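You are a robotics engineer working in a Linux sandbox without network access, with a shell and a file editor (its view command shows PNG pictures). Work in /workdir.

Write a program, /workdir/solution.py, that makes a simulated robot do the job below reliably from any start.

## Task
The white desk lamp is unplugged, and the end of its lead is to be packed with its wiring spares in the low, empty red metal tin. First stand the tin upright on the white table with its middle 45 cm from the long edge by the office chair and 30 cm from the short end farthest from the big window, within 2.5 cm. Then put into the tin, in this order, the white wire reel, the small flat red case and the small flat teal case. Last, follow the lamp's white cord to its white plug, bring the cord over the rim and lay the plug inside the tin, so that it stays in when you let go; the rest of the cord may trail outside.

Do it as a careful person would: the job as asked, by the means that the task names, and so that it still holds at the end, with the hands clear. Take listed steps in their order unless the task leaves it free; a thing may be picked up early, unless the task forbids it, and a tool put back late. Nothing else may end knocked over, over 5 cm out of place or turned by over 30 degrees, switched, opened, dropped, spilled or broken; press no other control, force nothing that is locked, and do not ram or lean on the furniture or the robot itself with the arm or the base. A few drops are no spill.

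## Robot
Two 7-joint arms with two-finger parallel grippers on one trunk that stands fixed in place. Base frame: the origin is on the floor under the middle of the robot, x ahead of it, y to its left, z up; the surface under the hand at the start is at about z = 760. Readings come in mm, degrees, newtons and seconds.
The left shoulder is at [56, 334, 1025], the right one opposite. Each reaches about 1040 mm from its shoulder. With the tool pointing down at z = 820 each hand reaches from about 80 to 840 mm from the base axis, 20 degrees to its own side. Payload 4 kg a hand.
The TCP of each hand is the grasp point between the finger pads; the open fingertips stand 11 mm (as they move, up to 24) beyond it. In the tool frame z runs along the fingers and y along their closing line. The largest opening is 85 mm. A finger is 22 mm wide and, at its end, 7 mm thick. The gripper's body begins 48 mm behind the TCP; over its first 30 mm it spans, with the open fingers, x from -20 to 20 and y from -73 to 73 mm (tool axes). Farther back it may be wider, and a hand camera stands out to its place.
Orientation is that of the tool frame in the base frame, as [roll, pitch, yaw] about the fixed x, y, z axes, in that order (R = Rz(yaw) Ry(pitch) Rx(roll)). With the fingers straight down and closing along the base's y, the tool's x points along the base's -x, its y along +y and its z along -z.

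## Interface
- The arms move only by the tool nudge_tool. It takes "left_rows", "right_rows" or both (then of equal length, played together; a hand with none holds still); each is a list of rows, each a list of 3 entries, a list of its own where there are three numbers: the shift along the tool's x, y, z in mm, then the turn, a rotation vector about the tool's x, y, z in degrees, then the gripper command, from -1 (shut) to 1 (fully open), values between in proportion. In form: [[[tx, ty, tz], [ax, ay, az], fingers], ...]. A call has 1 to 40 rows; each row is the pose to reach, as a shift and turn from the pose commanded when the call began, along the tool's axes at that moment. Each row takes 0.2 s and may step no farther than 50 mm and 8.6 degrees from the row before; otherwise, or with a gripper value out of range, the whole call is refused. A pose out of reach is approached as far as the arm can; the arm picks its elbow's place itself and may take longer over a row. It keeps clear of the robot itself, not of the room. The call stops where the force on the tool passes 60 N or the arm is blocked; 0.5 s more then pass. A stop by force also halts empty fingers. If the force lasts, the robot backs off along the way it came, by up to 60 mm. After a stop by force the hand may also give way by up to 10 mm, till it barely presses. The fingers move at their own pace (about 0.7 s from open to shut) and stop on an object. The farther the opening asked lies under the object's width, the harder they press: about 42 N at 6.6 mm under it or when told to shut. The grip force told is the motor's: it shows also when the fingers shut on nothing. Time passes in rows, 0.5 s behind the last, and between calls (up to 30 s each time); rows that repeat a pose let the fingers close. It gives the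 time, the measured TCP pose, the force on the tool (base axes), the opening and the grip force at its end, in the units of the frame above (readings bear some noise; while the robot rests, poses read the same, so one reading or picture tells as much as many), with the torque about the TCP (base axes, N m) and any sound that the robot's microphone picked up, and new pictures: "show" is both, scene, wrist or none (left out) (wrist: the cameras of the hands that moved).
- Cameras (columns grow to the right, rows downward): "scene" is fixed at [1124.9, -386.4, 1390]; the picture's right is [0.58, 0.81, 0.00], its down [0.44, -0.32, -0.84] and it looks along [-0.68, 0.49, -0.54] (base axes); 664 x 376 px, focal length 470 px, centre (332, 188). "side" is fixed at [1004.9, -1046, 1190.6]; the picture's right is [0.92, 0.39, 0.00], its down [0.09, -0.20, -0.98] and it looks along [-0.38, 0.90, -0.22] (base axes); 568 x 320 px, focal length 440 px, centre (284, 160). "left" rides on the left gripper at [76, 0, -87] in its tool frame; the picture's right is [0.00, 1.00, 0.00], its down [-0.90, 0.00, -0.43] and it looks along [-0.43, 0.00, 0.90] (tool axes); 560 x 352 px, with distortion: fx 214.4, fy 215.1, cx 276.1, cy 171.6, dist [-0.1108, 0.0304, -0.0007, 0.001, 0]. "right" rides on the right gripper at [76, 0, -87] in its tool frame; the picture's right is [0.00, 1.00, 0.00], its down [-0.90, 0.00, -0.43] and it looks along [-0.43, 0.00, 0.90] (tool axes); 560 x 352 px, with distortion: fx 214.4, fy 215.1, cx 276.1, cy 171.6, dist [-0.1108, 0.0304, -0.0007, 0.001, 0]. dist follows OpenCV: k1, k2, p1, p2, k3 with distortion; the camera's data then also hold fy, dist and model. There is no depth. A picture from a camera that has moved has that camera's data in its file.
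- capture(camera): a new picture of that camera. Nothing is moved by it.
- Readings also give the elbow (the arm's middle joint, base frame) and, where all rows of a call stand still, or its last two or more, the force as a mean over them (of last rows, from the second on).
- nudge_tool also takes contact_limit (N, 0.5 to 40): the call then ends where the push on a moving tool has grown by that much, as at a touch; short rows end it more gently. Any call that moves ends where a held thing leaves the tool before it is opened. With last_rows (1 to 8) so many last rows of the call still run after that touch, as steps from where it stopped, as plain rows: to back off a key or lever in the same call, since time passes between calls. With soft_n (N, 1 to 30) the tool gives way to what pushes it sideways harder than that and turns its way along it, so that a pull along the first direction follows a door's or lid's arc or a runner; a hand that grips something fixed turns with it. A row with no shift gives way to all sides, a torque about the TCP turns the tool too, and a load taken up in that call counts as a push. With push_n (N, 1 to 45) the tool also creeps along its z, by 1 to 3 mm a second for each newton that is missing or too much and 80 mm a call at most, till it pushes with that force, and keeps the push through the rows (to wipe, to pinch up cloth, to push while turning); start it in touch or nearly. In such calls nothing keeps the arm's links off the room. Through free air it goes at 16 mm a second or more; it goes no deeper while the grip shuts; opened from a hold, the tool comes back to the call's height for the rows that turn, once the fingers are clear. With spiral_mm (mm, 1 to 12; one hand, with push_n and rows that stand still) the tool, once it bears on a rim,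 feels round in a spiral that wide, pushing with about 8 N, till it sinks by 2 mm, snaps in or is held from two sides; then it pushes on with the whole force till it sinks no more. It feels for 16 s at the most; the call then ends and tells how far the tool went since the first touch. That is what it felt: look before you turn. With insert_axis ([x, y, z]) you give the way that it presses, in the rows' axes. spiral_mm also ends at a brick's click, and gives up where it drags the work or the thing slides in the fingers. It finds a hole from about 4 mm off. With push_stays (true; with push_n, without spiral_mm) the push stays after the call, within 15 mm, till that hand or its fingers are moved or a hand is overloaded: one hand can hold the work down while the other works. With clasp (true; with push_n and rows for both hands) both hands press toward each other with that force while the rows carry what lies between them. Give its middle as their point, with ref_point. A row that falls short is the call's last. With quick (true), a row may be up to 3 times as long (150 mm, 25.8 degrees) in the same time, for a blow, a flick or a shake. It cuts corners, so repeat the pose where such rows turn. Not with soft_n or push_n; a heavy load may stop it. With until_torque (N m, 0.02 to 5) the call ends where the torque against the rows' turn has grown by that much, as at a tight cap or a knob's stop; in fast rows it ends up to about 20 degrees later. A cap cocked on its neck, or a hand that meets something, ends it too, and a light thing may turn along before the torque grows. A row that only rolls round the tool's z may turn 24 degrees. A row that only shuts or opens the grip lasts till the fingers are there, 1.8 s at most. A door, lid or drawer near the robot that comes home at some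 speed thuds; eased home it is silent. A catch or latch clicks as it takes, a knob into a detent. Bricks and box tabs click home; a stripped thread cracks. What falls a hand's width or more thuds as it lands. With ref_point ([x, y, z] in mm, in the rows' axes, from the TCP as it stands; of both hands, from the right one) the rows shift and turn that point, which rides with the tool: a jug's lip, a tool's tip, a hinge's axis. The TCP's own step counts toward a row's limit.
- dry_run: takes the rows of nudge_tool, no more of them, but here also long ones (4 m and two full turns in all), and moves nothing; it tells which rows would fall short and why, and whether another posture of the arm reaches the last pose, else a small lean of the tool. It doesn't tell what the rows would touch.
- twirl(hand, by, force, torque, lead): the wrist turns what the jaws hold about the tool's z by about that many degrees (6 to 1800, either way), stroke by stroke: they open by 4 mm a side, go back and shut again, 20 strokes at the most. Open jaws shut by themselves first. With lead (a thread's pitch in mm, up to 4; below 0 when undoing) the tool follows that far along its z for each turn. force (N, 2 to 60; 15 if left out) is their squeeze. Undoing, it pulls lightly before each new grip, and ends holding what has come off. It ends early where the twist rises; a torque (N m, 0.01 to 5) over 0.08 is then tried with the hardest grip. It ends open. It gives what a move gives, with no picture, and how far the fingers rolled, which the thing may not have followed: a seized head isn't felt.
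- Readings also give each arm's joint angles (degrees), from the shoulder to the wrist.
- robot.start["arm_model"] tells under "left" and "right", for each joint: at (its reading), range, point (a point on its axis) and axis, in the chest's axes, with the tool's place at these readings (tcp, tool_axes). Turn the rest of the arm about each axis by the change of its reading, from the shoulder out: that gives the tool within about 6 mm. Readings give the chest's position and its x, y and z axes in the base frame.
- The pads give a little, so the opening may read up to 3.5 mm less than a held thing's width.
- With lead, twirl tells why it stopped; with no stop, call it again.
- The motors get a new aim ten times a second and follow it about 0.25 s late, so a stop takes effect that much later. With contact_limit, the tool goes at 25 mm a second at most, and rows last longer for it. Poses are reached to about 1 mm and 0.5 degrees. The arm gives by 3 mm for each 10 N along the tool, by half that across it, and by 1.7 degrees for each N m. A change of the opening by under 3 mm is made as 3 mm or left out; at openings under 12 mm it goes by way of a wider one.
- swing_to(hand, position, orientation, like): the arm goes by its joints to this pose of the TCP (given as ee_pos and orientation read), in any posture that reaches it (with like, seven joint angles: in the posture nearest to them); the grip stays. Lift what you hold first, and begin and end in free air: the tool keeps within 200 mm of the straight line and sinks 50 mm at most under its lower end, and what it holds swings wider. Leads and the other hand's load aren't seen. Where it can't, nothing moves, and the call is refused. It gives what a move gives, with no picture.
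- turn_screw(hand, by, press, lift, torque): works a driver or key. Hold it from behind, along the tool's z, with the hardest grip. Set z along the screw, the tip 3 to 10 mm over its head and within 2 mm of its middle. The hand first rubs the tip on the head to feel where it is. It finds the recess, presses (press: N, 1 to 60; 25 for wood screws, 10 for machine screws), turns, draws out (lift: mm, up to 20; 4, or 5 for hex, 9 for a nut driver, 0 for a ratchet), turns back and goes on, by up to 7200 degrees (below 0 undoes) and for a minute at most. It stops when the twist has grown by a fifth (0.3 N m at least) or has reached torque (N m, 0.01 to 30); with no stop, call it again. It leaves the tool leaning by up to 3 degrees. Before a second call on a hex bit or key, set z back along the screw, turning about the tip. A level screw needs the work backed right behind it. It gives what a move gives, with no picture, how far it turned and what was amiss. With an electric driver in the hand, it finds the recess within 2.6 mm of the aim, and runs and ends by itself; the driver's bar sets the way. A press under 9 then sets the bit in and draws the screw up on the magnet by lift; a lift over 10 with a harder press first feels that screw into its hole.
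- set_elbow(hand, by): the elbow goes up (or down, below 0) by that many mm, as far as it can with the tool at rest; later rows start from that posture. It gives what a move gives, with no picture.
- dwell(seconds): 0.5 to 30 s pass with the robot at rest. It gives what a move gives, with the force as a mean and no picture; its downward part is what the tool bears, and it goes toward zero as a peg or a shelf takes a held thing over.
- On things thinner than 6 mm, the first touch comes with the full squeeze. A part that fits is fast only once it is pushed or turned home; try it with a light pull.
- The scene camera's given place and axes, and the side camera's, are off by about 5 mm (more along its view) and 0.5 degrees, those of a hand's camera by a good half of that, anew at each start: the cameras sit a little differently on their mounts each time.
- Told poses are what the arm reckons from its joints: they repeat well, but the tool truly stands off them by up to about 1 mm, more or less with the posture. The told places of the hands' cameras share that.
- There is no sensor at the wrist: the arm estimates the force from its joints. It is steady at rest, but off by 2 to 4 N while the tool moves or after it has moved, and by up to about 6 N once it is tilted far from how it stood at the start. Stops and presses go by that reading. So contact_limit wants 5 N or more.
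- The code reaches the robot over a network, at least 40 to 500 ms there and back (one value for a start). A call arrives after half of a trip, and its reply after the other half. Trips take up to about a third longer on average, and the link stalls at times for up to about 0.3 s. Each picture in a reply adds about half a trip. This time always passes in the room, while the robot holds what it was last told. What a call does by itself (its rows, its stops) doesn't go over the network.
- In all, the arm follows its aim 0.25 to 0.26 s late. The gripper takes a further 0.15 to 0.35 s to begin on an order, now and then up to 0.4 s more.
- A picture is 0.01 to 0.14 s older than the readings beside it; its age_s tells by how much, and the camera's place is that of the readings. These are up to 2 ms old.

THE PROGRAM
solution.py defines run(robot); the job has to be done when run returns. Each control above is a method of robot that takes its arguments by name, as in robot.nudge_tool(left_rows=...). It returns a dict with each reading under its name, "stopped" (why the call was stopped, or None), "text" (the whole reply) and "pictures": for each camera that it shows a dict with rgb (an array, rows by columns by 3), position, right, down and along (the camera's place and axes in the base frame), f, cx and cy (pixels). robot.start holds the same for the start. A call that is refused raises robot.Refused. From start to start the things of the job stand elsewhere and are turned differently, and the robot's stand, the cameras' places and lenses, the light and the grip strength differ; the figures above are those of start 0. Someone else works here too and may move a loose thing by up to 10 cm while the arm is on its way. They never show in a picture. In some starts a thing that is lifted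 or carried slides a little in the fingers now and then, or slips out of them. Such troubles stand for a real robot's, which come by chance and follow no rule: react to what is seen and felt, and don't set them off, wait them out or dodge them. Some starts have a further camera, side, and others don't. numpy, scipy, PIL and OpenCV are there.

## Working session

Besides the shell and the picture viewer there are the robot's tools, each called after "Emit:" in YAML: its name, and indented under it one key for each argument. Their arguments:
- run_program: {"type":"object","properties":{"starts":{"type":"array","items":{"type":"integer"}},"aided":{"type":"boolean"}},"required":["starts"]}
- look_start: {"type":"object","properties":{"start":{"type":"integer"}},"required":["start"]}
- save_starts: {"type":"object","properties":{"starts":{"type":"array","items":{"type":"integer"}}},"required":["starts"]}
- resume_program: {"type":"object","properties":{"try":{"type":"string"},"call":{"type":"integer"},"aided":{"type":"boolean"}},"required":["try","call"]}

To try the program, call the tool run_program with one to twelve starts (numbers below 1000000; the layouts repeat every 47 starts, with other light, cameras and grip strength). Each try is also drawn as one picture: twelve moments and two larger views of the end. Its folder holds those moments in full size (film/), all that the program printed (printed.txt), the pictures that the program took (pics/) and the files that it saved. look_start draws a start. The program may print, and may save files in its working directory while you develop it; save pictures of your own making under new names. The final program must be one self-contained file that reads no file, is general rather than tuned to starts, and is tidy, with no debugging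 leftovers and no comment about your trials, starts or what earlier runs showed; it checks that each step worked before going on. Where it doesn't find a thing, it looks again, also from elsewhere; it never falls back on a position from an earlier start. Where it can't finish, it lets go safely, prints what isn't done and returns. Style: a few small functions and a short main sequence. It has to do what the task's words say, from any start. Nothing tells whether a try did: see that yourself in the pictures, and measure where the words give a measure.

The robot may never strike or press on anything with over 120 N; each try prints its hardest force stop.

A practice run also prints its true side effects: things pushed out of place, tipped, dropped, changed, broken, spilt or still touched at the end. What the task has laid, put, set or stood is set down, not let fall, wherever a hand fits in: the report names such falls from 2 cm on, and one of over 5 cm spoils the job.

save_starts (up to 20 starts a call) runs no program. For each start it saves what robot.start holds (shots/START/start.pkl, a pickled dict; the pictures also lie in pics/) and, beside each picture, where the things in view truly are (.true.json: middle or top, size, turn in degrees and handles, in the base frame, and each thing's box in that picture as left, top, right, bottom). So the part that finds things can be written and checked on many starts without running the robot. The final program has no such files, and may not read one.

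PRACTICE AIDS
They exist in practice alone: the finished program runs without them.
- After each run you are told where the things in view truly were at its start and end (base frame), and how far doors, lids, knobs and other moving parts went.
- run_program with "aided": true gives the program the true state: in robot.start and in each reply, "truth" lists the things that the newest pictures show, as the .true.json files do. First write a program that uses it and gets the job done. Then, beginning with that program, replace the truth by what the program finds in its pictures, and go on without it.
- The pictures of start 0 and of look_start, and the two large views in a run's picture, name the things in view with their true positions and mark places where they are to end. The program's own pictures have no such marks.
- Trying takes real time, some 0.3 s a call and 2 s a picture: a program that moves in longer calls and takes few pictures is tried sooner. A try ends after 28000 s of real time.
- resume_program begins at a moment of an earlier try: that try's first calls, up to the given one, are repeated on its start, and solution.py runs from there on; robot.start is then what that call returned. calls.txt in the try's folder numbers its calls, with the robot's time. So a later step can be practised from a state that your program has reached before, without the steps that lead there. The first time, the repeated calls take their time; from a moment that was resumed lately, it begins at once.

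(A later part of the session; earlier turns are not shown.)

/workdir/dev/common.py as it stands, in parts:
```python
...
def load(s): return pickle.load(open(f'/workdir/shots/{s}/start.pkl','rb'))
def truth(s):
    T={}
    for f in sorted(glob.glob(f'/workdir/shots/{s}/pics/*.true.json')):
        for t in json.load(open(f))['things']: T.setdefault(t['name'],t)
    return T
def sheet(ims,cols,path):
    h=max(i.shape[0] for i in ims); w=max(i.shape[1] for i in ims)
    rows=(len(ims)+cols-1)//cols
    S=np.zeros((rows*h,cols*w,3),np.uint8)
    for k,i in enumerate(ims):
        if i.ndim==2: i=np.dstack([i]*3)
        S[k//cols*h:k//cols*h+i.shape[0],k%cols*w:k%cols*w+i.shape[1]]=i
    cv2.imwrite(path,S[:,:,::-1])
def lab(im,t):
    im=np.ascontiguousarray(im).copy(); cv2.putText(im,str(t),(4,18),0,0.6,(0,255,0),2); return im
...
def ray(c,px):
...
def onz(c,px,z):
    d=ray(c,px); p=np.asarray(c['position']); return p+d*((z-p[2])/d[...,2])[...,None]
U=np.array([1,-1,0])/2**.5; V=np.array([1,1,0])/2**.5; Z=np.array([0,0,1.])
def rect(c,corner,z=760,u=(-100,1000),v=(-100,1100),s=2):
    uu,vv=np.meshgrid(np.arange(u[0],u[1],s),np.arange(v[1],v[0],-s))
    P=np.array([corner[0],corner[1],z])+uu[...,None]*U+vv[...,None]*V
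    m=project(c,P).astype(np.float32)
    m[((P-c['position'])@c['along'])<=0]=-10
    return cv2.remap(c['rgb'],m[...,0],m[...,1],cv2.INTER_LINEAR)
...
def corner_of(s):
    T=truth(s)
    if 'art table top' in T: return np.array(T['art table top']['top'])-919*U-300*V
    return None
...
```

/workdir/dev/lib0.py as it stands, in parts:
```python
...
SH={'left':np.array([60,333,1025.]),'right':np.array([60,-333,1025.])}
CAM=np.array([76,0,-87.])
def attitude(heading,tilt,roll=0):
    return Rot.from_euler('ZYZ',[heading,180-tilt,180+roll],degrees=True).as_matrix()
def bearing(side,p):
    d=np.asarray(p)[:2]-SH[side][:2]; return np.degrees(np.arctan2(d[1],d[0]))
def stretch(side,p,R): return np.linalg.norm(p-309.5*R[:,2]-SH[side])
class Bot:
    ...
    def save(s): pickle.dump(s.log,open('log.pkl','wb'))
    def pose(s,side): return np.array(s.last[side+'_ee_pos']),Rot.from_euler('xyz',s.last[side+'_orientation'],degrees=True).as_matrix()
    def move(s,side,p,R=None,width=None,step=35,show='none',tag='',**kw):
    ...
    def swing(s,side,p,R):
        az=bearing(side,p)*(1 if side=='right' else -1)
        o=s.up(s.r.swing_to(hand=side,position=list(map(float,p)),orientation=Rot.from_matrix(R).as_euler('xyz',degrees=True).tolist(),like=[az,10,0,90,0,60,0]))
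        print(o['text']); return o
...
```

View /workdir/tmp/a.png

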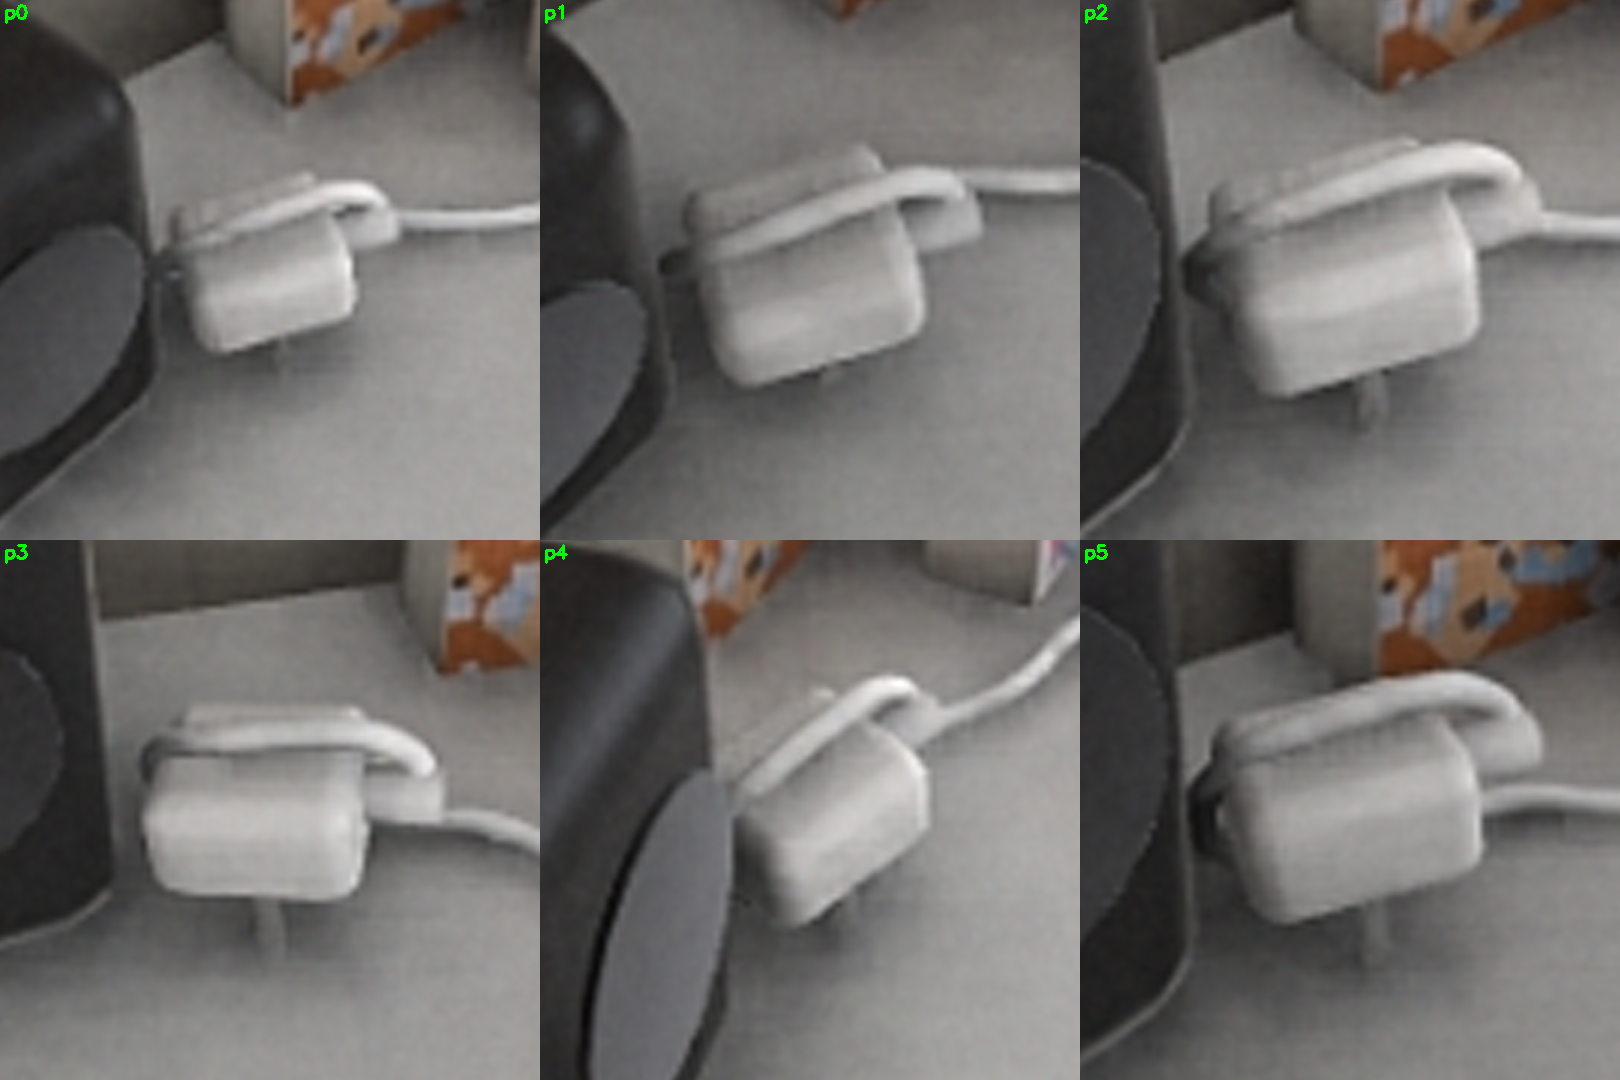

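View /workdir/tmp/b.png

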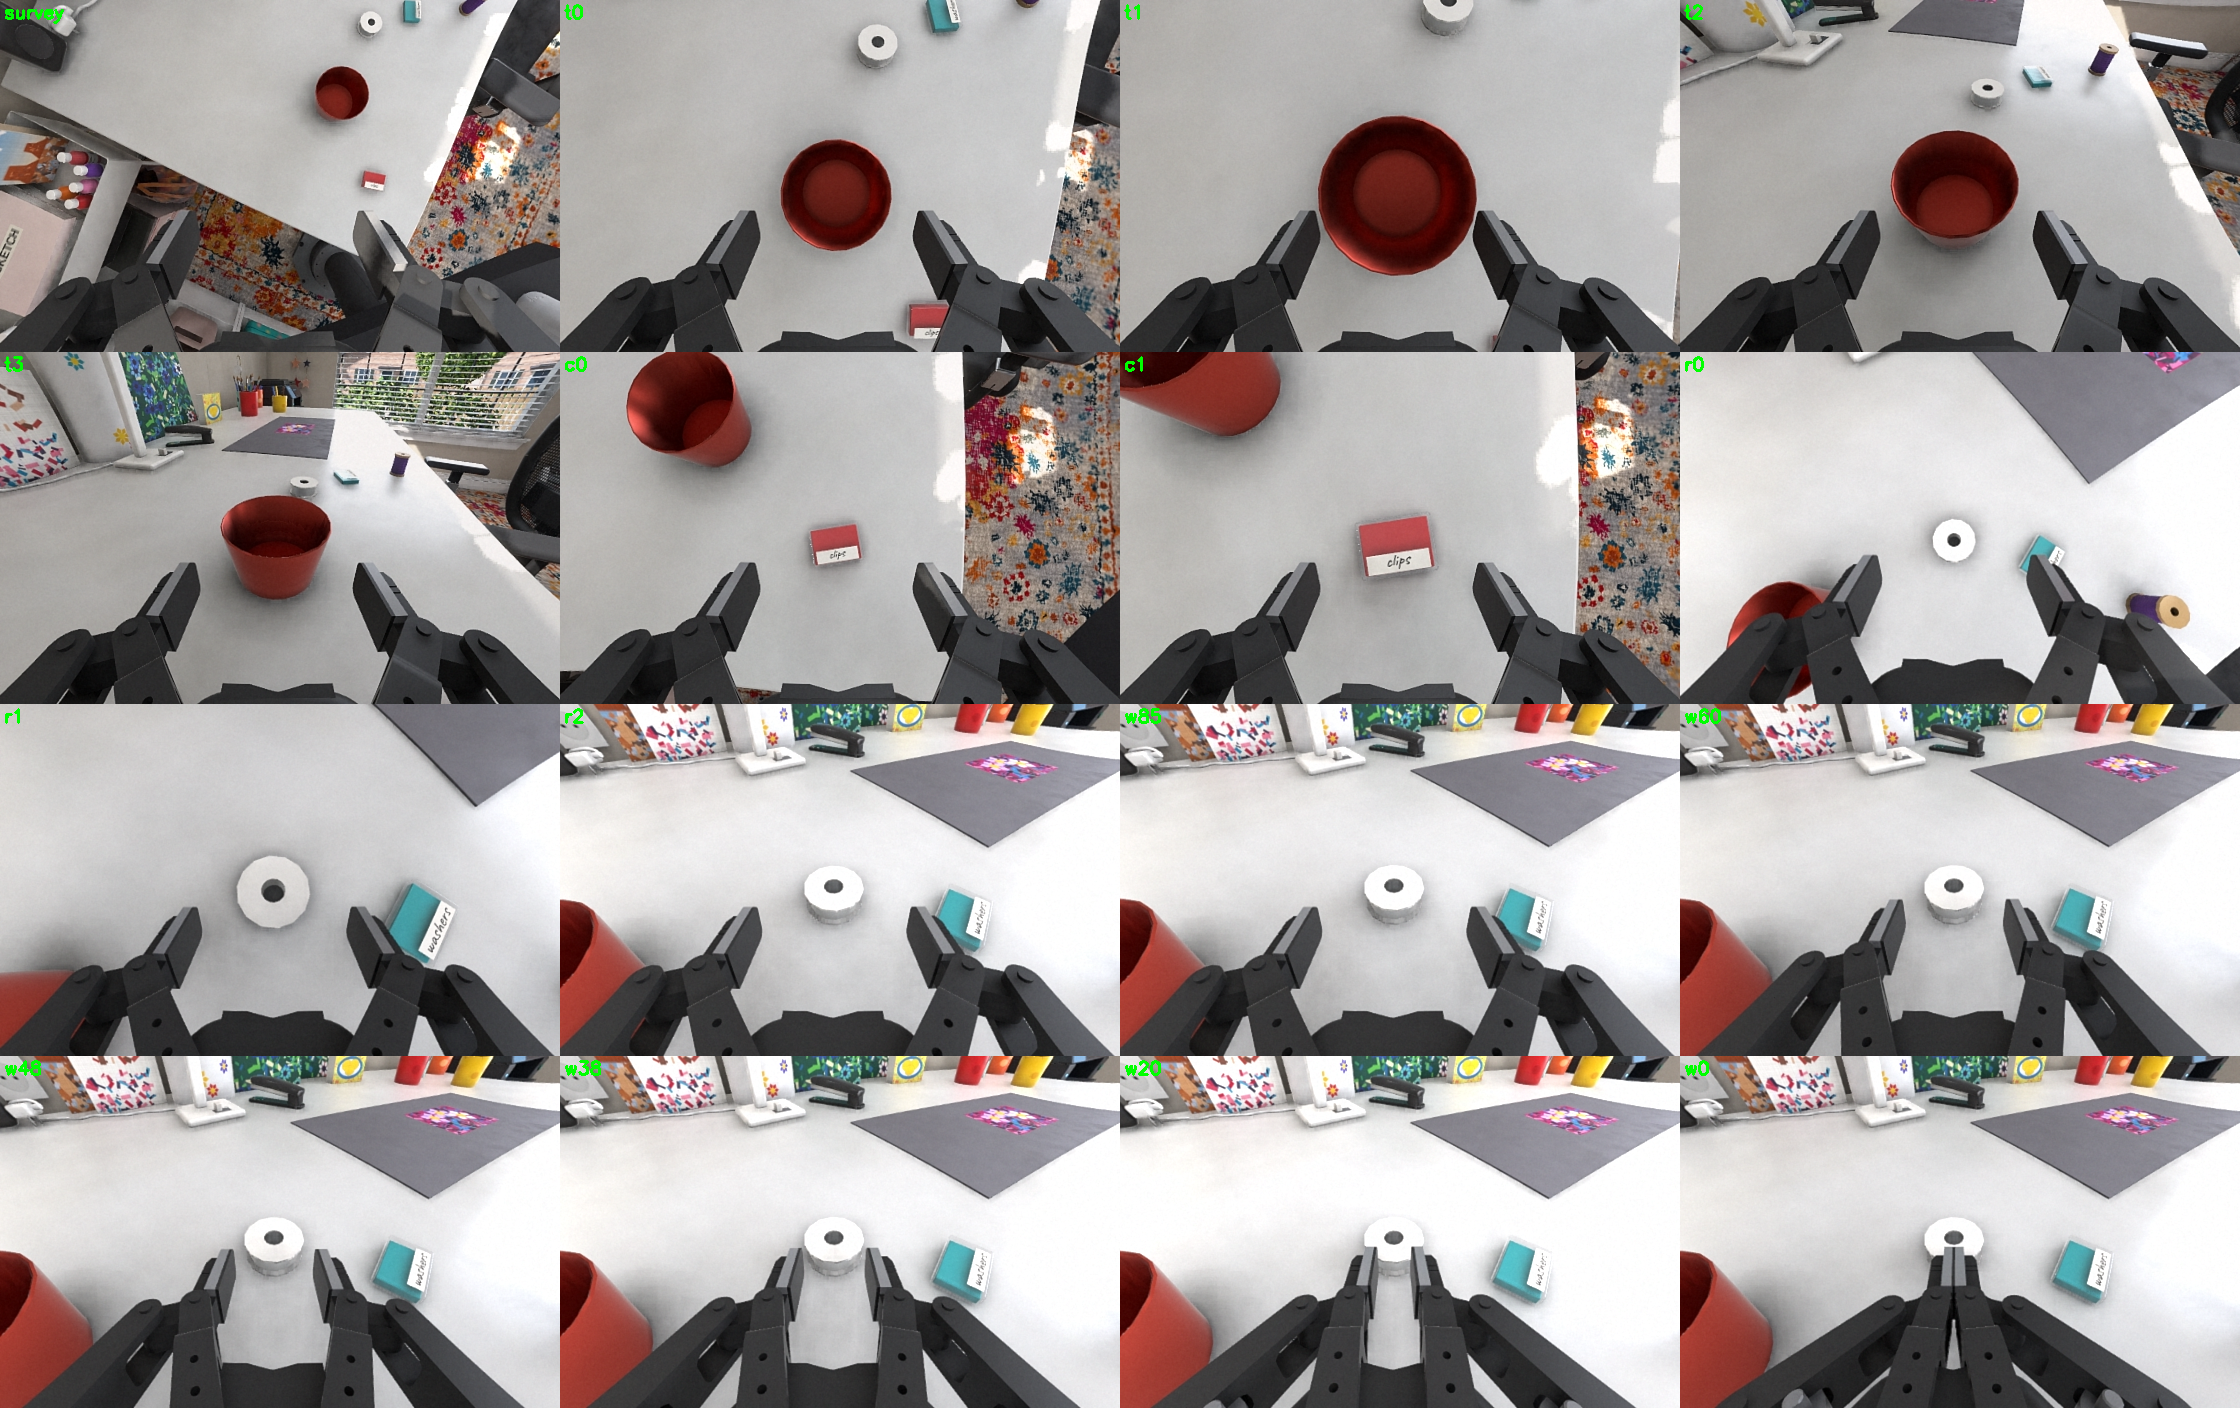

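```bash
cd /workdir/dev; python3 -c "
from common import *
L=dict(pickle.load(open('../runs/002_start8/log.pkl','rb')))
cr=corner_of(8); ims=[]
for t,z in [('p1',760),('p3',760),('p4',760),('p1',862),('p3',862),('p1',802)]:
    im=rect(L[t]['pictures']['left'],cr,z,(20,380),(740,1000),0.6)
    for k in range(50,400,50): cv2.line(im,(int((k-20)/.6),0),(int((k-20)/.6),600),(0,200,0),1); cv2.putText(im,str(k),(int((k-20)/.6),420),0,.4,(255,0,0))
    for k in range(750,1000,50): cv2.line(im,(0,int((1000-k)/.6)),(600,int((1000-k)/.6)),(0,200,0),1); cv2.putText(im,str(k),(560,int((1000-k)/.6)),0,.4,(255,0,0))
    ims.append(lab(im,f'{t} {z}'))
sheet(ims,3,'../tmp/a.png')
"
```

```text
(no output)
```

View /workdir/tmp/a.png

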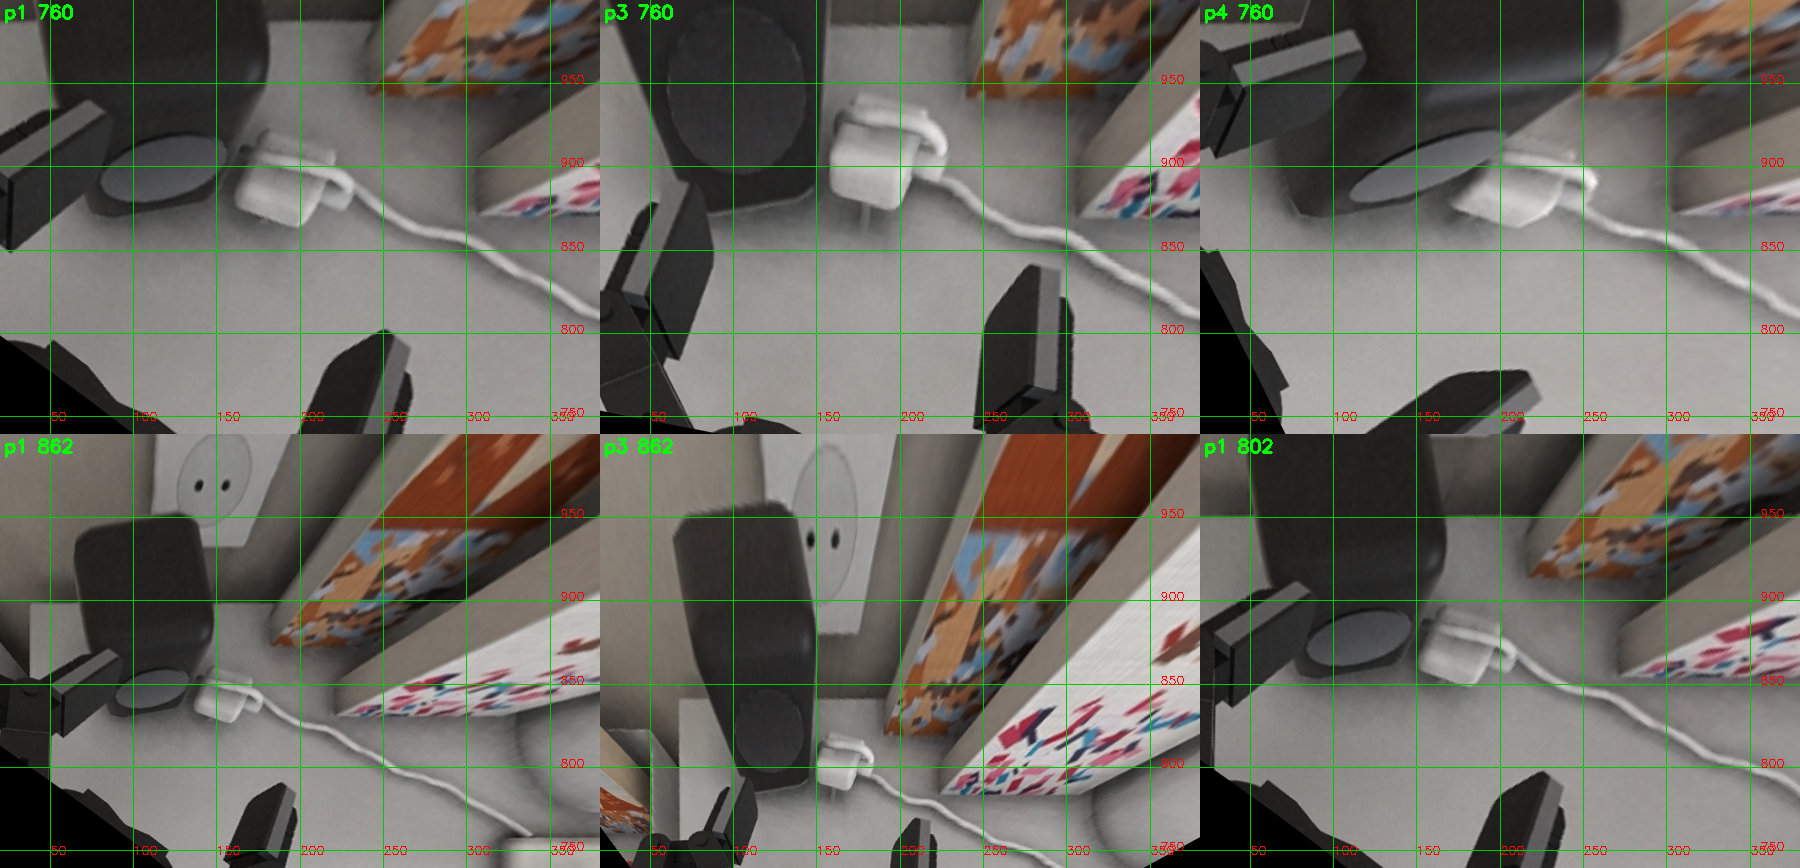

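```bash
cd /workdir/dev; cat > table.py <<'E'
from common import *
from scipy import ndimage as ndi
TABLE=760.
def hand_mask(pic):
    h,w=pic['rgb'].shape[:2]
    m=np.ones((h,w),np.uint8)
    if pic.get('dist') is not None:
        left=np.array([[0,300],[85,258],[128,252],[180,194],[212,194],[214,240],[192,300],[290,296],[290,352],[0,352]])
        cv2.fillPoly(m,[left,np.c_[556-left[:,0],left[:,1]]],0)
        m[300:]=0
    return m
def find_table(pics,dbg=None):
    pts=[];nrm=[]
    for pic in pics:
        rgb=cv2.GaussianBlur(pic['rgb'],(0,0),1).astype(np.float32)
        lo,hi=rgb.min(2),rgb.max(2)
        ok=hand_mask(pic)>0
        gx,gy=cv2.Sobel(lo,cv2.CV_32F,1,0)/8,cv2.Sobel(lo,cv2.CV_32F,0,1)/8
        g=np.hypot(gx,gy)
        edge=cv2.Canny((gx*8).astype(np.int16),(gy*8).astype(np.int16),40,80,L2gradient=True)>0
        plain=(hi-lo<0.22*hi)&(lo>0.55*np.percentile(lo[ok],90))&(g<4)&ok
        y,x=np.nonzero(edge&ok)
        n=np.c_[gx[y,x],gy[y,x]]/g[y,x,None]
        p=np.c_[x,y]
        keep=np.ones(len(p),bool)
        for k in (6,10,14):
            q=p+k*n; keep&=ndi.map_coordinates(plain,q.T[::-1],order=0)
        p,n=p[keep],n[keep]
        d=ray(pic,p); good=d[:,2]<-0.35*np.linalg.norm(d,axis=1); p,n=p[good],n[good]
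        a=onz(pic,p,TABLE)[:,:2]; t=onz(pic,p+np.c_[-n[:,1],n[:,0]],TABLE)[:,:2]-a
        t/=np.linalg.norm(t,axis=1)[:,None]; m=np.c_[-t[:,1],t[:,0]]
        m*=np.sign(((onz(pic,p+n,TABLE)[:,:2]-a)*m).sum(1))[:,None]
        outside=((np.asarray(pic['position'])[:2]-a)*m).sum(1)<0
        k=(np.linalg.norm(a,axis=1)<1000)
        pts.append(a[k]);nrm.append(m[k])
        if dbg is not None:
            im=pic['rgb'].copy(); im[p[:,1],p[:,0]]=(0,255,0); im[~ok]//=2; dbg.append(im)
    pts,nrm=np.concatenate(pts),np.concatenate(nrm)
    best=(0,)
    for yaw in np.radians(np.arange(-85,-5,0.5)):
        ax=np.array([[np.cos(yaw),np.sin(yaw)],[-np.sin(yaw),np.cos(yaw)]])
        sc=[];off=[]
        for a in ax:
            h=np.bincount(np.clip(pts[nrm@a>0.95]@a+500,0,1500).astype(int),minlength=1501)
            h=ndi.gaussian_filter1d(h.astype(float),4); sc.append(h.max()); off.append(h.argmax()-499.5)
        best=max(best,(sc[0]*sc[1],np.degrees(yaw),tuple(np.array(off)@ax),tuple(sc)))
    return best
if __name__=='__main__':
    dbg=[]
    for s in range(20):
        d=load(s)['pictures']; b=find_table([d['left'],d['right']],dbg if s<6 else None)
        c=np.array(b[2]); g=np.array([220,35]); uv=np.round(np.array([(c-g)@U[:2],(c-g)@V[:2]])/50)*50; cc=g+uv[0]*U[:2]+uv[1]*V[:2]
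        print(s,np.round(b[1],1),np.round(c),corner_of(s),uv,np.round([(c-cc)@U[:2],(c-cc)@V[:2]],1),np.round(b[3],1))
    sheet(dbg,4,'../tmp/a.png')
E
python3 table.py
```

```text
0 -45.0 [216.  37.] [220.03683373  34.69909755 760.        ] [-0. -0.] [-4.3 -1.8] [66.1 41.4]
1 -45.0 [211. -31.] [220.03683373 -35.30090245 760.        ] [ 50. -50.] [-9.3 -2.8] [47.1 41.3]
2 -45.5 [219. -34.] [220.03683373 -36.30090245 760.        ] [ 50. -50.] [-2.2  0.6] [42.4 36.7]
3 -45.0 [252.   1.] [ 2.55036834e+02 -3.00902446e-01  7.60000000e+02] [50. -0.] [-3.3 -0.8] [64.  36.1]
4 -45.0 [216.  40.] [220.03683373  34.69909755 760.        ] [-0.  0.] [-6.3  0.2] [53.3 40.4]
5 -45.5 [288. -33.] None [100.   0.] [-3.7  0.2] [54.7 38.9]
6 -44.5 [250. -69.] None [100. -50.] [-5.4 -2.8] [45.1 44.3]
7 -45.0 [225. -36.] None [ 50. -50.] [3.7 3.2] [40.1 54.8]
8 -45.0 [284. -35.] [291.03683373 -35.30090245 760.        ] [100.  -0.] [-5.3 -3.8] [58.5 50.8]
9 -44.5 [252.   3.] None [50. -0.] [-4.9 -0.3] [40.2 34.7]
10 -45.0 [250.   3.] [ 2.55036834e+02 -3.00902446e-01  7.60000000e+02] [50. -0.] [-6.3 -1.8] [49.8 47. ]
11 -45.0 [214.  35.] [220.03683373  34.69909755 760.        ] [-0. -0.] [-4.3 -3.8] [79.  26.7]
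12 -45.0 [252. -66.] None [100. -50.] [-5.3  1.2] [68.6 42.5]
13 -44.0 [250.  -5.] [ 2.55036834e+02 -3.00902446e-01  7.60000000e+02] [50. -0.] [-0.3 -6.6] [46.6 27.3]
14 -45.0 [223. -40.] [220.03683373 -35.30090245 760.        ] [ 50. -50.] [ 5.7 -0.8] [38.2 45.9]
15 -45.0 [250. -69.] [255.03683373 -71.30090245 760.        ] [100. -50.] [-5.3 -1.8] [59.6 42.4]
16 -45.0 [215.  36.] [220.03683373  34.69909755 760.        ] [-0. -0.] [-4.3 -2.8] [63.3 31. ]
17 -45.0 [288.  39.] [291.03683373  34.69909755 760.        ] [50. 50.] [-4.3  1.2] [49.4 32.3]
18 -45.0 [257.   6.] [ 2.55036834e+02 -3.00902446e-01  7.60000000e+02] [50.  0.] [-3.3  5.2] [53.9 44.7]
19 -45.0 [288.  38.] None [50. 50.] [-4.3  0.2] [46.  49.2]
```

```bash
cd /workdir/dev; cat >> lib0.py <<'E'
def tip(w): return np.sqrt(57.5**2-(w/2-5.7)**2)-33.1
def hand_balls(w):
    t,y=tip(w),w/2
    side=[(y+3.5,t-3.5,3.5),(y+3.5,t-12,3.5),(y+4,t-21,4),(y+5,t-30,5),(y+9,t-39,6),(y+17,t-45,7),(y+25,t-51,7),((y+25+60)/2,(t-51-75)/2,8),(60,-78,10)]
    B=[(x*(11-r) if r<6 else x*8,s*a,b,r) for a,b,r in side for s in(-1,1) for x in(-1,1)]
    B+=[(0,s*20,-70,21) for s in(-1,1)]+[(0,0,z,r) for z,r in[(-105,40),(-140,44),(-180,47),(-225,47),(-270,47),(-310,52)]]
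    B+=[(82,0,-100,28),(-48,0,-125,28),(55,20,-180,35),(55,-20,-180,35)]
    return np.array(B,float)
def box(c,half,yaw=0,round_=0): return (np.array(c,float),np.array(half,float),Rot.from_euler('z',yaw,degrees=True).as_matrix(),round_)
def sdf(P,b):
    c,h,R,r=b; q=np.abs((P-c)@R)-h
    qq=q[...,:2]+r; d=np.linalg.norm(np.maximum(qq,0),axis=-1)+np.minimum(qq.max(-1),0)-r
    return np.hypot(np.maximum(d,0),np.maximum(q[...,2],0))+np.minimum(np.maximum(d,q[...,2]),0)
def clearance(p,R,w,obs):
    B=hand_balls(w);P=p+B[:,:3]@R.T
    return min((sdf(P,b)-B[:,3]).min() for b in obs)
def furniture(corner):
    L=[((500,570,1058),(192,24,14),0,0),((500,650,1130),(25,75,70),0,0),((515,700,975),(30,18,215),0,0),((530,685,770),(62,67,12),0,0),
       ((104,914,812),(40,40,54),10,10),((395,885,855),(90,20,97),0,0),((320,960,900),(80,22,140),0,0),((400,1100,1000),(900,110,600),0,0),((-200,800,700),(180,250,200),0,0)]
    return [box(corner+c[0]*U+c[1]*V+c[2]*Z,h,y-45,r) for c,h,y,r in L]
def viewpose(target,heading,down,dist,off=0):
    R=attitude(heading,90-down+25.5-off)
    h=np.radians(heading);e=np.radians(down)
    c=np.asarray(target)-dist*np.array([np.cos(h)*np.cos(e),np.sin(h)*np.cos(e),-np.sin(e)])
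    return c-R@CAM,R
CORN={0:(0,0),1:(50,-50),2:(50,-50),3:(50,0),4:(0,0),5:(100,0),6:(100,-50),7:(50,-50),8:(100,0),9:(50,0),10:(50,0),11:(0,0),12:(100,-50),13:(50,0),14:(50,-50),15:(100,-50),16:(0,0),17:(50,50),18:(50,0),19:(50,50)}
E
sed -e 's/^from common import \*//' -e '/^if __name__/,$d' table.py > t_.py; sed -n '/^def project/,/^U=/p' common.py | grep -v '^U=' > cam_.py
cat > ex2.py <<'E'
def run(robot):
    b=Bot(robot); P=robot.start['pictures']
    r=find_table([P['left'],P['right']]); corner=np.r_[r[2],0]+4*U
    T=lambda u,v,z=760: corner+u*U+v*V+z*Z
    obs=furniture(corner)
    plug=np.array(b.T['desk lamp plug']['centre'])+[3,-3,5]
    tin=np.array(b.T['scrap tin']['centre'])
    obs+=[box(tin,(50,50,30),0,50),box(T(400,400,700),(900,900,60))]
    b.swing('right',[400,-400,1100],attitude(0,20))
    p,R=viewpose(T(450,130),0,72,450); b.move('right',p,R,show='wrist',tag='sR')
    b.move('right',[400,-400,1100],attitude(0,20))
    p,R=viewpose(T(200,230),-20,72,450); b.swing('left',[450,250,1100],attitude(-10,30)); b.move('left',p,R,show='wrist',tag='sL')
    for k,(t,dn,d) in enumerate([(T(270,520),68,380),(T(240,780),62,330)]):
        p,R=viewpose(t,bearing('left',t),dn,d); print('clear',clearance(p,R,85,obs)); b.move('left',p,R,show='wrist',tag='f%d'%k)
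    h=bearing('left',plug)
    for k,(dh,dn) in enumerate([(0,78),(-30,50),(0,40),(30,50)]):
        best=None
        for ddh in (0,-10,10,-20,20):
          for ddn in (0,-8,8,-16,-24):
            for d in (190,220,250):
                p,R=viewpose(plug,h+dh+ddh,dn+ddn,d)
                p0,R0=b.pose('left'); S=Slerp([0,1],Rot.from_matrix([R0,R]))
                if stretch('left',p,R)>715: continue
                c=min(clearance(p0+(p-p0)*f,S(f).as_matrix(),85,obs) for f in (.25,.5,.75,1))
                if c<22: continue
                cost=abs(ddh)+abs(ddn)*1.2+(d-190)/4
                if best is None or cost<best[0]: best=(cost,p,R,(dh+ddh,dn+ddn,d,c))
        if best: print(best[3]); b.move('left',best[1],best[2],show='wrist',tag='p%d'%k)
    b.save()
E
cat lib0.py cam_.py t_.py ex2.py > ../solution.py; python3 -c "
from lib0 import *
from common import truth
for s in range(20):
    c=np.array([220,35,0])+CORN[s][0]*U+CORN[s][1]*V; T=truth(s)
    print(s,[(n.split()[0],round((np.array(t['centre'])-c)@U),round((np.array(t['centre'])-c)@V)) for n,t in T.items() if 'centre' in t and n!='thread spool'], 'boot',(T['desk lamp plug']['yaw']-90+45+180)%360-180,T['desk lamp plug']['tilt'],round(np.linalg.norm(T['desk lamp plug']['centre']-SH['left'])))
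"
```

```text
0 [('scrap', 213, 368), ('wire', 323, 333), ('clip', 394, 138), ('washer', 390, 69), ('desk', 392, 491)] boot 131.0 21 853
1 [('scrap', 213, 429), ('wire', 292, 282), ('clip', 82, 285), ('washer', 461, 111), ('desk', 276, 865)] boot 160.0 44 999
2 [('scrap', 128, 385), ('wire', 104, 248), ('clip', 120, 99), ('washer', 456, 186), ('desk', 183, 878)] boot 5.0 2 950
3 [('scrap', 50, 211), ('wire', 211, 54), ('clip', 97, 72), ('washer', 249, 210), ('desk', 186, 892)] boot -125.0 43 1003
4 [('scrap', 188, 199), ('wire', 118, 37), ('clip', 63, 185), ('washer', 518, 36), ('desk', 182, 878)] boot 8.0 2 962
5 [('scrap', 162, 395), ('wire', 336, 81), ('clip', 338, 247), ('washer', 481, 288), ('desk', 75, 578)] boot 61.0 7 734
6 [('scrap', 63, 251), ('wire', 514, 128), ('clip', 288, 219), ('washer', 571, 244), ('desk', 297, 569)] boot 79.0 1 870
7 [('scrap', 99, 85), ('wire', 410, 299), ('clip', 352, 203), ('washer', 267, 271), ('desk', 197, 800)] boot -180.0 10 901
8 [('scrap', 268, 285), ('wire', 454, 285), ('clip', 154, 141), ('washer', 530, 211), ('desk', 181, 879)] boot -23.0 7 1018
9 [('scrap', 210, 185), ('wire', 463, 36), ('clip', 274, 317), ('washer', 429, 213), ('desk', 185, 881)] boot 57.0 8 993
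10 [('scrap', 381, 277), ('wire', 429, 39), ('clip', 30, 309), ('washer', 350, 135), ('desk', 403, 554)] boot -13.0 30 934
11 [('scrap', 215, 209), ('wire', 103, 49), ('clip', 333, 52), ('washer', 556, 232), ('desk', 223, 559)] boot 27.0 17 756
12 [('scrap', 334, 324), ('wire', 276, 111), ('clip', 162, 195), ('washer', 518, 292), ('desk', 182, 877)] boot -143.0 1 979
13 [('scrap', 320, 387), ('wire', 360, 34), ('clip', 195, 193), ('washer', 539, 238), ('desk', 181, 878)] boot -156.0 1 988
14 [('scrap', 386, 388), ('wire', 193, 288), ('clip', 317, 247), ('washer', 502, 149), ('desk', 188, 889)] boot -112.0 44 963
15 [('scrap', 254, 310), ('wire', 152, 77), ('clip', 134, 158), ('washer', 651, 183), ('desk', 233, 558)] boot -82.0 22 813
16 [('scrap', 181, 420), ('wire', 308, 319), ('clip', 115, 255), ('washer', 248, 33), ('desk', 136, 534)] boot 7.0 8 680
17 [('scrap', 290, 518), ('wire', 208, 45), ('clip', 365, 41), ('washer', 516, 201), ('desk', 135, 512)] boot 108.0 26 731
18 [('scrap', 324, 340), ('wire', 434, 68), ('clip', 238, 126), ('washer', 474, 156), ('desk', 183, 878)] boot 20.0 3 990
19 [('scrap', 35, 322), ('wire', 217, 74), ('clip', 335, 280), ('washer', 587, 238), ('desk', 283, 348)] boot 78.0 4 762
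```

Emit:
run_program:
  starts: [0,1,2,3,4,6,7,9,10,12,13,14]
  aided: true

```text
start 0: the program ran to its end; ended at 34 s after 11 calls; force stops 0; side effects: none; picture: runs/003_start0/film.png
truly, at the start (base frame, mm): scrap tin middle [631.0, 145.0, 790.0], turned 52.0 degrees; art table top top [1082.0, -403.0, 760.0], turned -45.0 degrees; wire reel middle [684.0, 42.0, 770.0], turned -140.0 degrees; clip case middle [596.0, -146.0, 767.0], turned -53.0 degrees; washer case middle [544.0, -192.0, 767.0], turned 102.0 degrees; desk lamp plug middle [845.0, 105.0, 780.0], turned 176.0 degrees; thread spool middle [714.0, -318.0, 782.0], turned -45.0 degrees
truly, at the end (base frame, mm): scrap tin middle [631.0, 145.0, 790.0], turned 52.0 degrees; wire reel middle [684.0, 42.0, 770.0], turned -140.0 degrees; clip case middle [596.0, -146.0, 767.0], turned -53.0 degrees; washer case middle [544.0, -192.0, 767.0], turned 102.0 degrees; desk lamp plug middle [845.0, 105.0, 780.0], turned 176.0 degrees; desk lamp cord middle [951.0, 265.0, 769.0]; desk lamp head middle [979.0, 93.0, 1062.0], turned to -0.0 degrees (shut 0.0, open 70.0); desk lamp switch middle [1062.0, 112.0, 784.0], slid to 0.0 (shut 0.0, open 16.0); desk lamp middle [1082.0, 145.0, 980.0], turned -45.0 degrees; thread spool middle [714.0, -318.0, 782.0], turned -45.0 degrees
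truly, parts that move: desk lamp head turns from 0 (shut) to 70 (open) degrees: -0 at the start, -0 to -0 on the way, -0 at the end; desk lamp switch slides from 0 (shut) to 16 (open) mm: 0 at the start, 0 to 0 on the way, 0 at the end; stapler arm turns from 0 (shut) to 9 (open) degrees: -0 at the start, -0 to -0 on the way, -0 at the end
3.7, 30.4, 99.1, 129.2]
left_elbow: [203.9, 477.8, 1391.0]
right_ee_pos: [399.8, -400.2, 1099.8]
right_orientation: [-179.9, -20.1, 0.1]
right_ft_force: [1.0, 0.3, -1.3]
right_ft_torque: [-0.02, -0.15, -0.04]
right_grip_width: 85.2
right_grasp_force: 0.1
right_joint angles: [-17.0, -9.1, 0.1, 108.2, -6.6, 61.8, 19.3]
right_elbow: [-4.9, -316.1, 1439.9]
chest position: [0.1, -0.1, 1024.9]
chest axes: [[1.0, 0.0, 0.0], [0.0, 1.0, 0.0], [0.0, 0.0, 1.0]]
sR t 9.5 err [ 0.3  0.2 -1.1] 0.2 str 378 F [0.5, -1.0, -3.1] w 85.2 0.1 [-17.5, -1.4, -47.3, 119.1, 42.1, 29.5, -61.6] None
 t 11.9 err [ 0.4 -0.4  2.4] 0.3 str 439 F [0.2, 0.8, 0.1] w 85.2 0.1 [-6.4, -9.5, 8.8, 108.1, -4.4, 61.9, 16.8] None
time_s: 19.2
left_ee_pos: [450.2, 250.0, 1100.3]
left_orientation: [180.0, -30.0, -10.1]
left_ft_force: [-0.9, -1.1, -0.5]
left_ft_torque: [-0.11, -0.27, -0.1]
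left_grip_width: 85.2
left_grasp_force: 0.0
left_joint angles: [-2.9, -8.4, -12.6, 111.5, -2.6, 46.8, 1.3]
left_elbow: [-3.0, 332.0, 1441.1]
right_ee_pos: [400.5, -400.8, 1101.4]
right_orientation: [179.9, -19.9, 0.0]
right_ft_force: [0.3, 1.7, -0.2]
right_ft_torque: [-0.29, -0.11, -0.09]
right_grip_width: 85.2
right_grasp_force: 0.0
right_joint angles: [-6.5, -9.3, 8.5, 108.0, -4.1, 62.0, 16.3]
right_elbow: [-7.0, -327.8, 1440.0]
chest position: [0.1, -0.1, 1024.9]
chest axes: [[1.0, 0.0, 0.0], [0.0, 1.0, 0.0], [0.0, 0.0, 1.0]]
sL t 20.8 err [-0.6  0.2 -0.1] 0.4 str 343 F [-0.8, -0.3, 0.5] w 85.2 0.1 [-6.4, -13.7, -43.0, 125.7, 10.5, 23.3, -27.7] None
clear 163.36883322050733
f0 t 23.8 err [ 1.3 -1.4 -0.9] 0.3 str 412 F [0.0, -1.2, -0.9] w 85.2 0.0 [-6.2, 21.2, -19.7, 112.9, 96.7, 6.4, -93.1] None
clear 92.34712141637543
f1 t 25.9 err [-0.2 -0.2 -0. ] 0.3 str 514 F [0.1, -1.6, -0.6] w 85.2 0.0 [-22.8, 45.1, -28.0, 91.5, 121.2, 16.1, -108.3] None
(0, 70, 190, np.float64(34.64143425390819))
p0 t 28.5 err [ 2.3  0.1 -0.6] 0.5 str 546 F [-0.5, 0.2, 0.7] w 85.2 0.0 [4.2, 53.3, -21.2, 84.5, 103.2, 13.1, -92.2] None
(-30, 50, 190, np.float64(28.644733731441626))
p1 t 30.8 err [-0.1  0.2 -0. ] 0.2 str 547 F [-1.3, -0.1, 3.4] w 85.2 0.1 [-33.6, 83.6, -64.4, 83.3, 163.7, -0.6, -83.7] None
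(-10, 48, 250, np.float64(22.928168608318828))
p2 t 32.4 err [-0.5  1.   0.6] 0.2 str 433 F [-0.3, 0.9, 2.5] w 85.2 0.0 [-33.7, 83.8, -73.5, 108.1, 164.3, 44.2, -92.4] None
(30, 50, 250, np.float64(25.74687242983407))
p3 t 34.2 err [ 0.2 -0.6 -0.4] 0.3 str 519 F [1.1, 0.7, 1.3] w 85.2 0.0 [4.2, 81.4, -71.3, 90.4, 143.0, 95.4, -113.5] None

start 1: the program ran to its end; ended at 39 s after 11 calls; force stops 0; side effects: none; picture: runs/003_start1/film.png
truly, at the start (base frame, mm): scrap tin middle [674.0, 117.0, 790.0], turned 96.0 degrees; art table top top [1082.0, -473.0, 760.0], turned -45.0 degrees; wire reel middle [626.0, -43.0, 770.0], turned -97.0 degrees; clip case middle [480.0, 108.0, 767.0], turned 62.0 degrees; washer case middle [624.0, -283.0, 767.0], turned -58.0 degrees; desk lamp plug middle [1027.0, 381.0, 780.0], turned -155.0 degrees
truly, at the end (base frame, mm): scrap tin middle [674.0, 117.0, 790.0], turned 96.0 degrees; art table top top [1082.0, -473.0, 760.0], turned -45.0 degrees; wire reel middle [626.0, -43.0, 770.0], turned -97.0 degrees; clip case middle [480.0, 108.0, 767.0], turned 62.0 degrees; washer case middle [624.0, -283.0, 767.0], turned -58.0 degrees; desk lamp plug middle [1027.0, 381.0, 780.0], turned -155.0 degrees; desk lamp cord middle [1057.0, 331.0, 817.0]; box canvas middle [1125.0, 319.0, 860.0], turned -45.0 degrees; box canvas middle [1103.0, 439.0, 910.0], turned -45.0 degrees; small speaker middle [935.0, 537.0, 815.0], turned -39.0 degrees; desk lamp middle [1082.0, 75.0, 980.0], turned -45.0 degrees; desk lamp switch middle [1062.0, 41.0, 784.0], slid to 0.0 (shut 0.0, open 16.0); painted tin middle [1234.0, 167.0, 897.0], turned -45.0 degrees; acrylic paint bottle middle [714.0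, 587.0, 713.0], turned -74.0 degrees; acrylic paint bottle middle [672.0, 559.0, 713.0], turned -58.0 degrees; desk lamp head middle [979.0, 23.0, 1062.0], turned to -0.0 degrees (shut 0.0, open 70.0)
truly, parts that move: desk lamp head turns from 0 (shut) to 70 (open) degrees: -0 at the start, -0 to -0 on the way, -0 at the end; desk lamp switch slides from 0 (shut) to 16 (open) mm: 0 at the start, 0 to 0 on the way, 0 at the end
1.2, 15.3, 77.0, 159.9]
left_elbow: [167.8, 410.0, 1424.1]
right_ee_pos: [400.4, -399.9, 1099.8]
right_orientation: [-179.8, -19.9, 0.0]
right_ft_force: [0.5, 1.6, -0.7]
right_ft_torque: [-0.17, 0.0, -0.24]
right_grip_width: 85.3
right_grasp_force: 0.0
right_joint angles: [-17.7, -8.9, -0.5, 108.0, -6.9, 62.1, 19.5]
right_elbow: [-2.9, -314.9, 1440.8]
chest position: [-0.0, -0.0, 1024.7]
chest axes: [[1.0, 0.0, 0.0], [0.0, 1.0, 0.0], [0.0, 0.0, 1.0]]
sR t 9.2 err [-0.4 -0.8  0. ] 0.2 str 356 F [0.6, -1.4, -0.5] w 85.3 0.0 [-25.9, -7.9, -37.3, 123.6, 12.2, 20.5, -22.7] None
 t 11.4 err [-1.1  1.5  0.9] 0.6 str 439 F [0.5, 1.1, -0.7] w 85.3 0.1 [-15.2, -9.6, 1.4, 108.6, -6.4, 61.4, 18.8] None
time_s: 20.5
left_ee_pos: [450.3, 250.2, 1100.3]
left_orientation: [-179.8, -30.0, -10.0]
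left_ft_force: [-0.2, 1.2, -0.8]
left_ft_torque: [0.01, -0.09, -0.23]
left_grip_width: 85.3
left_grasp_force: 0.1
left_joint angles: [-5.1, -8.4, -14.7, 111.5, -2.6, 46.6, 1.3]
left_elbow: [-4.1, 329.9, 1441.0]
right_ee_pos: [399.3, -399.3, 1099.5]
right_orientation: [179.9, -20.3, 0.0]
right_ft_force: [0.3, 0.1, -1.7]
right_ft_torque: [0.11, -0.11, -0.13]
right_grip_width: 85.3
right_grasp_force: 0.0
right_joint angles: [-15.3, -9.4, 1.2, 108.6, -6.1, 61.4, 18.5]
right_elbow: [-7.9, -317.0, 1440.1]
chest position: [-0.0, -0.0, 1024.7]
chest axes: [[1.0, 0.0, 0.0], [0.0, 1.0, 0.0], [0.0, 0.0, 1.0]]
sL t 23.0 err [-0.5 -0.2  0.7] 0.2 str 378 F [1.0, 2.7, -0.7] w 85.3 0.1 [-14.6, -3.3, -69.1, 119.0, 41.8, 31.7, -65.8] None
clear 163.36883322050733
f0 t 25.9 err [ 0.4 -0.  -0.8] 0.3 str 421 F [0.3, 1.9, -1.2] w 85.3 0.1 [-17.9, 27.5, -44.2, 110.5, 92.9, 18.0, -84.1] None
clear 81.06337622514121
f1 t 28.4 err [ 0.2 -0.2  1.4] 0.1 str 506 F [1.2, 1.0, -1.0] w 85.3 0.0 [-25.1, 47.8, -40.2, 93.2, 119.3, 23.7, -100.5] None
(0, 70, 190, np.float64(39.22524703078314))
p0 t 30.9 err [-0.4  0.1  0. ] 0.2 str 695 F [1.6, 3.1, 0.6] w 85.3 0.2 [-14.5, 76.9, -48.8, 37.0, 67.6, 35.4, -27.0] None
(-10, 50, 220, np.float64(23.605163225684535))
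p1 t 34.6 err [-0.1  0.  -1.2] 0.4 str 607 F [2.5, 1.0, -1.0] w 85.3 0.1 [-33.8, 82.2, -62.4, 68.3, 151.2, 20.1, -88.2] None
(0, 48, 250, np.float64(26.347767977952515))
p2 t 36.2 err [ 0.1  1.3 -0.1] 0.3 str 570 F [1.3, 2.7, -1.4] w 85.3 0.0 [-32.0, 82.0, -67.4, 77.5, 154.3, 41.1, -94.7] None
(30, 50, 190, np.float64(45.471589824851435))
p3 t 38.2 err [ 0.3 -0.3  0.1] 0.3 str 690 F [-0.3, 2.5, 2.2] w 85.3 0.1 [-3.1, 90.1, -66.3, 40.1, 141.6, 63.2, -95.6] None

start 2: the program ran to its end; ended at 34 s after 10 calls; force stops 0; side effects: none; picture: runs/003_start2/film.png
truly, at the start (base frame, mm): scrap tin middle [583.0, 146.0, 790.0], turned 31.0 degrees; art table top top [1082.0, -474.0, 760.0], turned -45.0 degrees; wire reel middle [469.0, 66.0, 770.0], turned -166.0 degrees; clip case middle [375.0, -50.0, 767.0], turned -121.0 degrees; washer case middle [674.0, -226.0, 767.0], turned -140.0 degrees; desk lamp plug middle [970.0, 456.0, 781.0], turned 50.0 degrees
truly, at the end (base frame, mm): scrap tin middle [583.0, 146.0, 790.0], turned 31.0 degrees; wire reel middle [469.0, 66.0, 770.0], turned -166.0 degrees; clip case middle [375.0, -50.0, 767.0], turned -121.0 degrees; washer case middle [674.0, -226.0, 767.0], turned -140.0 degrees; desk lamp plug middle [970.0, 456.0, 781.0], turned 50.0 degrees; small speaker middle [940.0, 530.0, 815.0], turned -35.0 degrees; desk lamp cord middle [1049.0, 344.0, 777.0]; box canvas middle [1103.0, 438.0, 910.0], turned -45.0 degrees; box canvas middle [1124.0, 318.0, 860.0], turned -45.0 degrees; acrylic paint bottle middle [714.0, 587.0, 713.0], turned -74.0 degrees; acrylic paint bottle middle [672.0, 559.0, 713.0], turned -58.0 degrees; sticker box middle [764.0, 707.0, 744.0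], turned -45.0 degrees; acrylic paint bottle middle [640.0, 583.0, 713.0], turned -58.0 degrees; desk lamp middle [1082.0, 74.0, 980.0], turned -45.0 degrees; acrylic paint bottle middle [643.0, 643.0, 713.0], turned -57.0 degrees; acrylic paint bottle middle [608.0, 608.0, 713.0], turned -11.0 degrees
truly, parts that move: desk lamp head turns from 0 (shut) to 70 (open) degrees: -0 at the start, -0 to -0 on the way, -0 at the end
.0, 0.1, -179.9]
left_ft_force: [-4.0, -2.8, -0.7]
left_ft_torque: [0.44, -0.68, -0.01]
left_grip_width: 85.3
left_grasp_force: 0.0
left_joint angles: [123.9, -25.7, 92.2, 80.9, 25.9, 97.2, 151.9]
left_elbow: [167.8, 470.0, 1407.0]
right_ee_pos: [400.3, -400.3, 1100.2]
right_orientation: [179.9, -19.9, 0.3]
right_ft_force: [1.0, 1.7, -0.6]
right_ft_torque: [0.07, 0.01, -0.09]
right_grip_width: 85.3
right_grasp_force: 0.1
right_joint angles: [-16.6, -8.9, 0.3, 107.9, -6.4, 62.1, 19.2]
right_elbow: [-4.0, -316.8, 1440.0]
chest position: [-0.1, -0.0, 1024.8]
chest axes: [[1.0, 0.0, 0.0], [0.0, 1.0, 0.0], [0.0, 0.0, 1.0]]
sR t 9.0 err [ 0.5 -0.1  0.7] 0.4 str 360 F [-0.5, -0.4, 0.9] w 85.3 0.0 [-27.7, -6.8, -38.7, 122.8, 13.0, 20.0, -23.3] None
 t 11.0 err [-0.4  0.6  0.3] 0.1 str 439 F [0.3, 1.1, -0.4] w 85.3 0.0 [-15.6, -9.1, 1.0, 108.1, -6.2, 62.0, 18.6] None
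time_s: 19.3
left_ee_pos: [450.0, 249.7, 1099.9]
left_orientation: [179.9, -29.8, -9.9]
left_ft_force: [-4.6, -1.7, -0.6]
left_ft_torque: [0.13, -0.69, 0.19]
left_grip_width: 85.3
left_grasp_force: 0.0
left_joint angles: [1.2, -8.3, -9.3, 111.5, -1.4, 46.9, -0.1]
left_elbow: [-2.2, 336.9, 1441.1]
right_ee_pos: [399.8, -399.7, 1100.1]
right_orientation: [179.9, -19.8, -0.1]
right_ft_force: [0.3, 1.4, -0.5]
right_ft_torque: [0.03, 0.13, -0.12]
right_grip_width: 85.3
right_grasp_force: 0.0
right_joint angles: [-15.7, -9.0, 0.8, 108.0, -6.0, 62.0, 18.4]
right_elbow: [-4.9, -317.2, 1440.1]
chest position: [-0.1, -0.0, 1024.8]
chest axes: [[1.0, 0.0, 0.0], [0.0, 1.0, 0.0], [0.0, 0.0, 1.0]]
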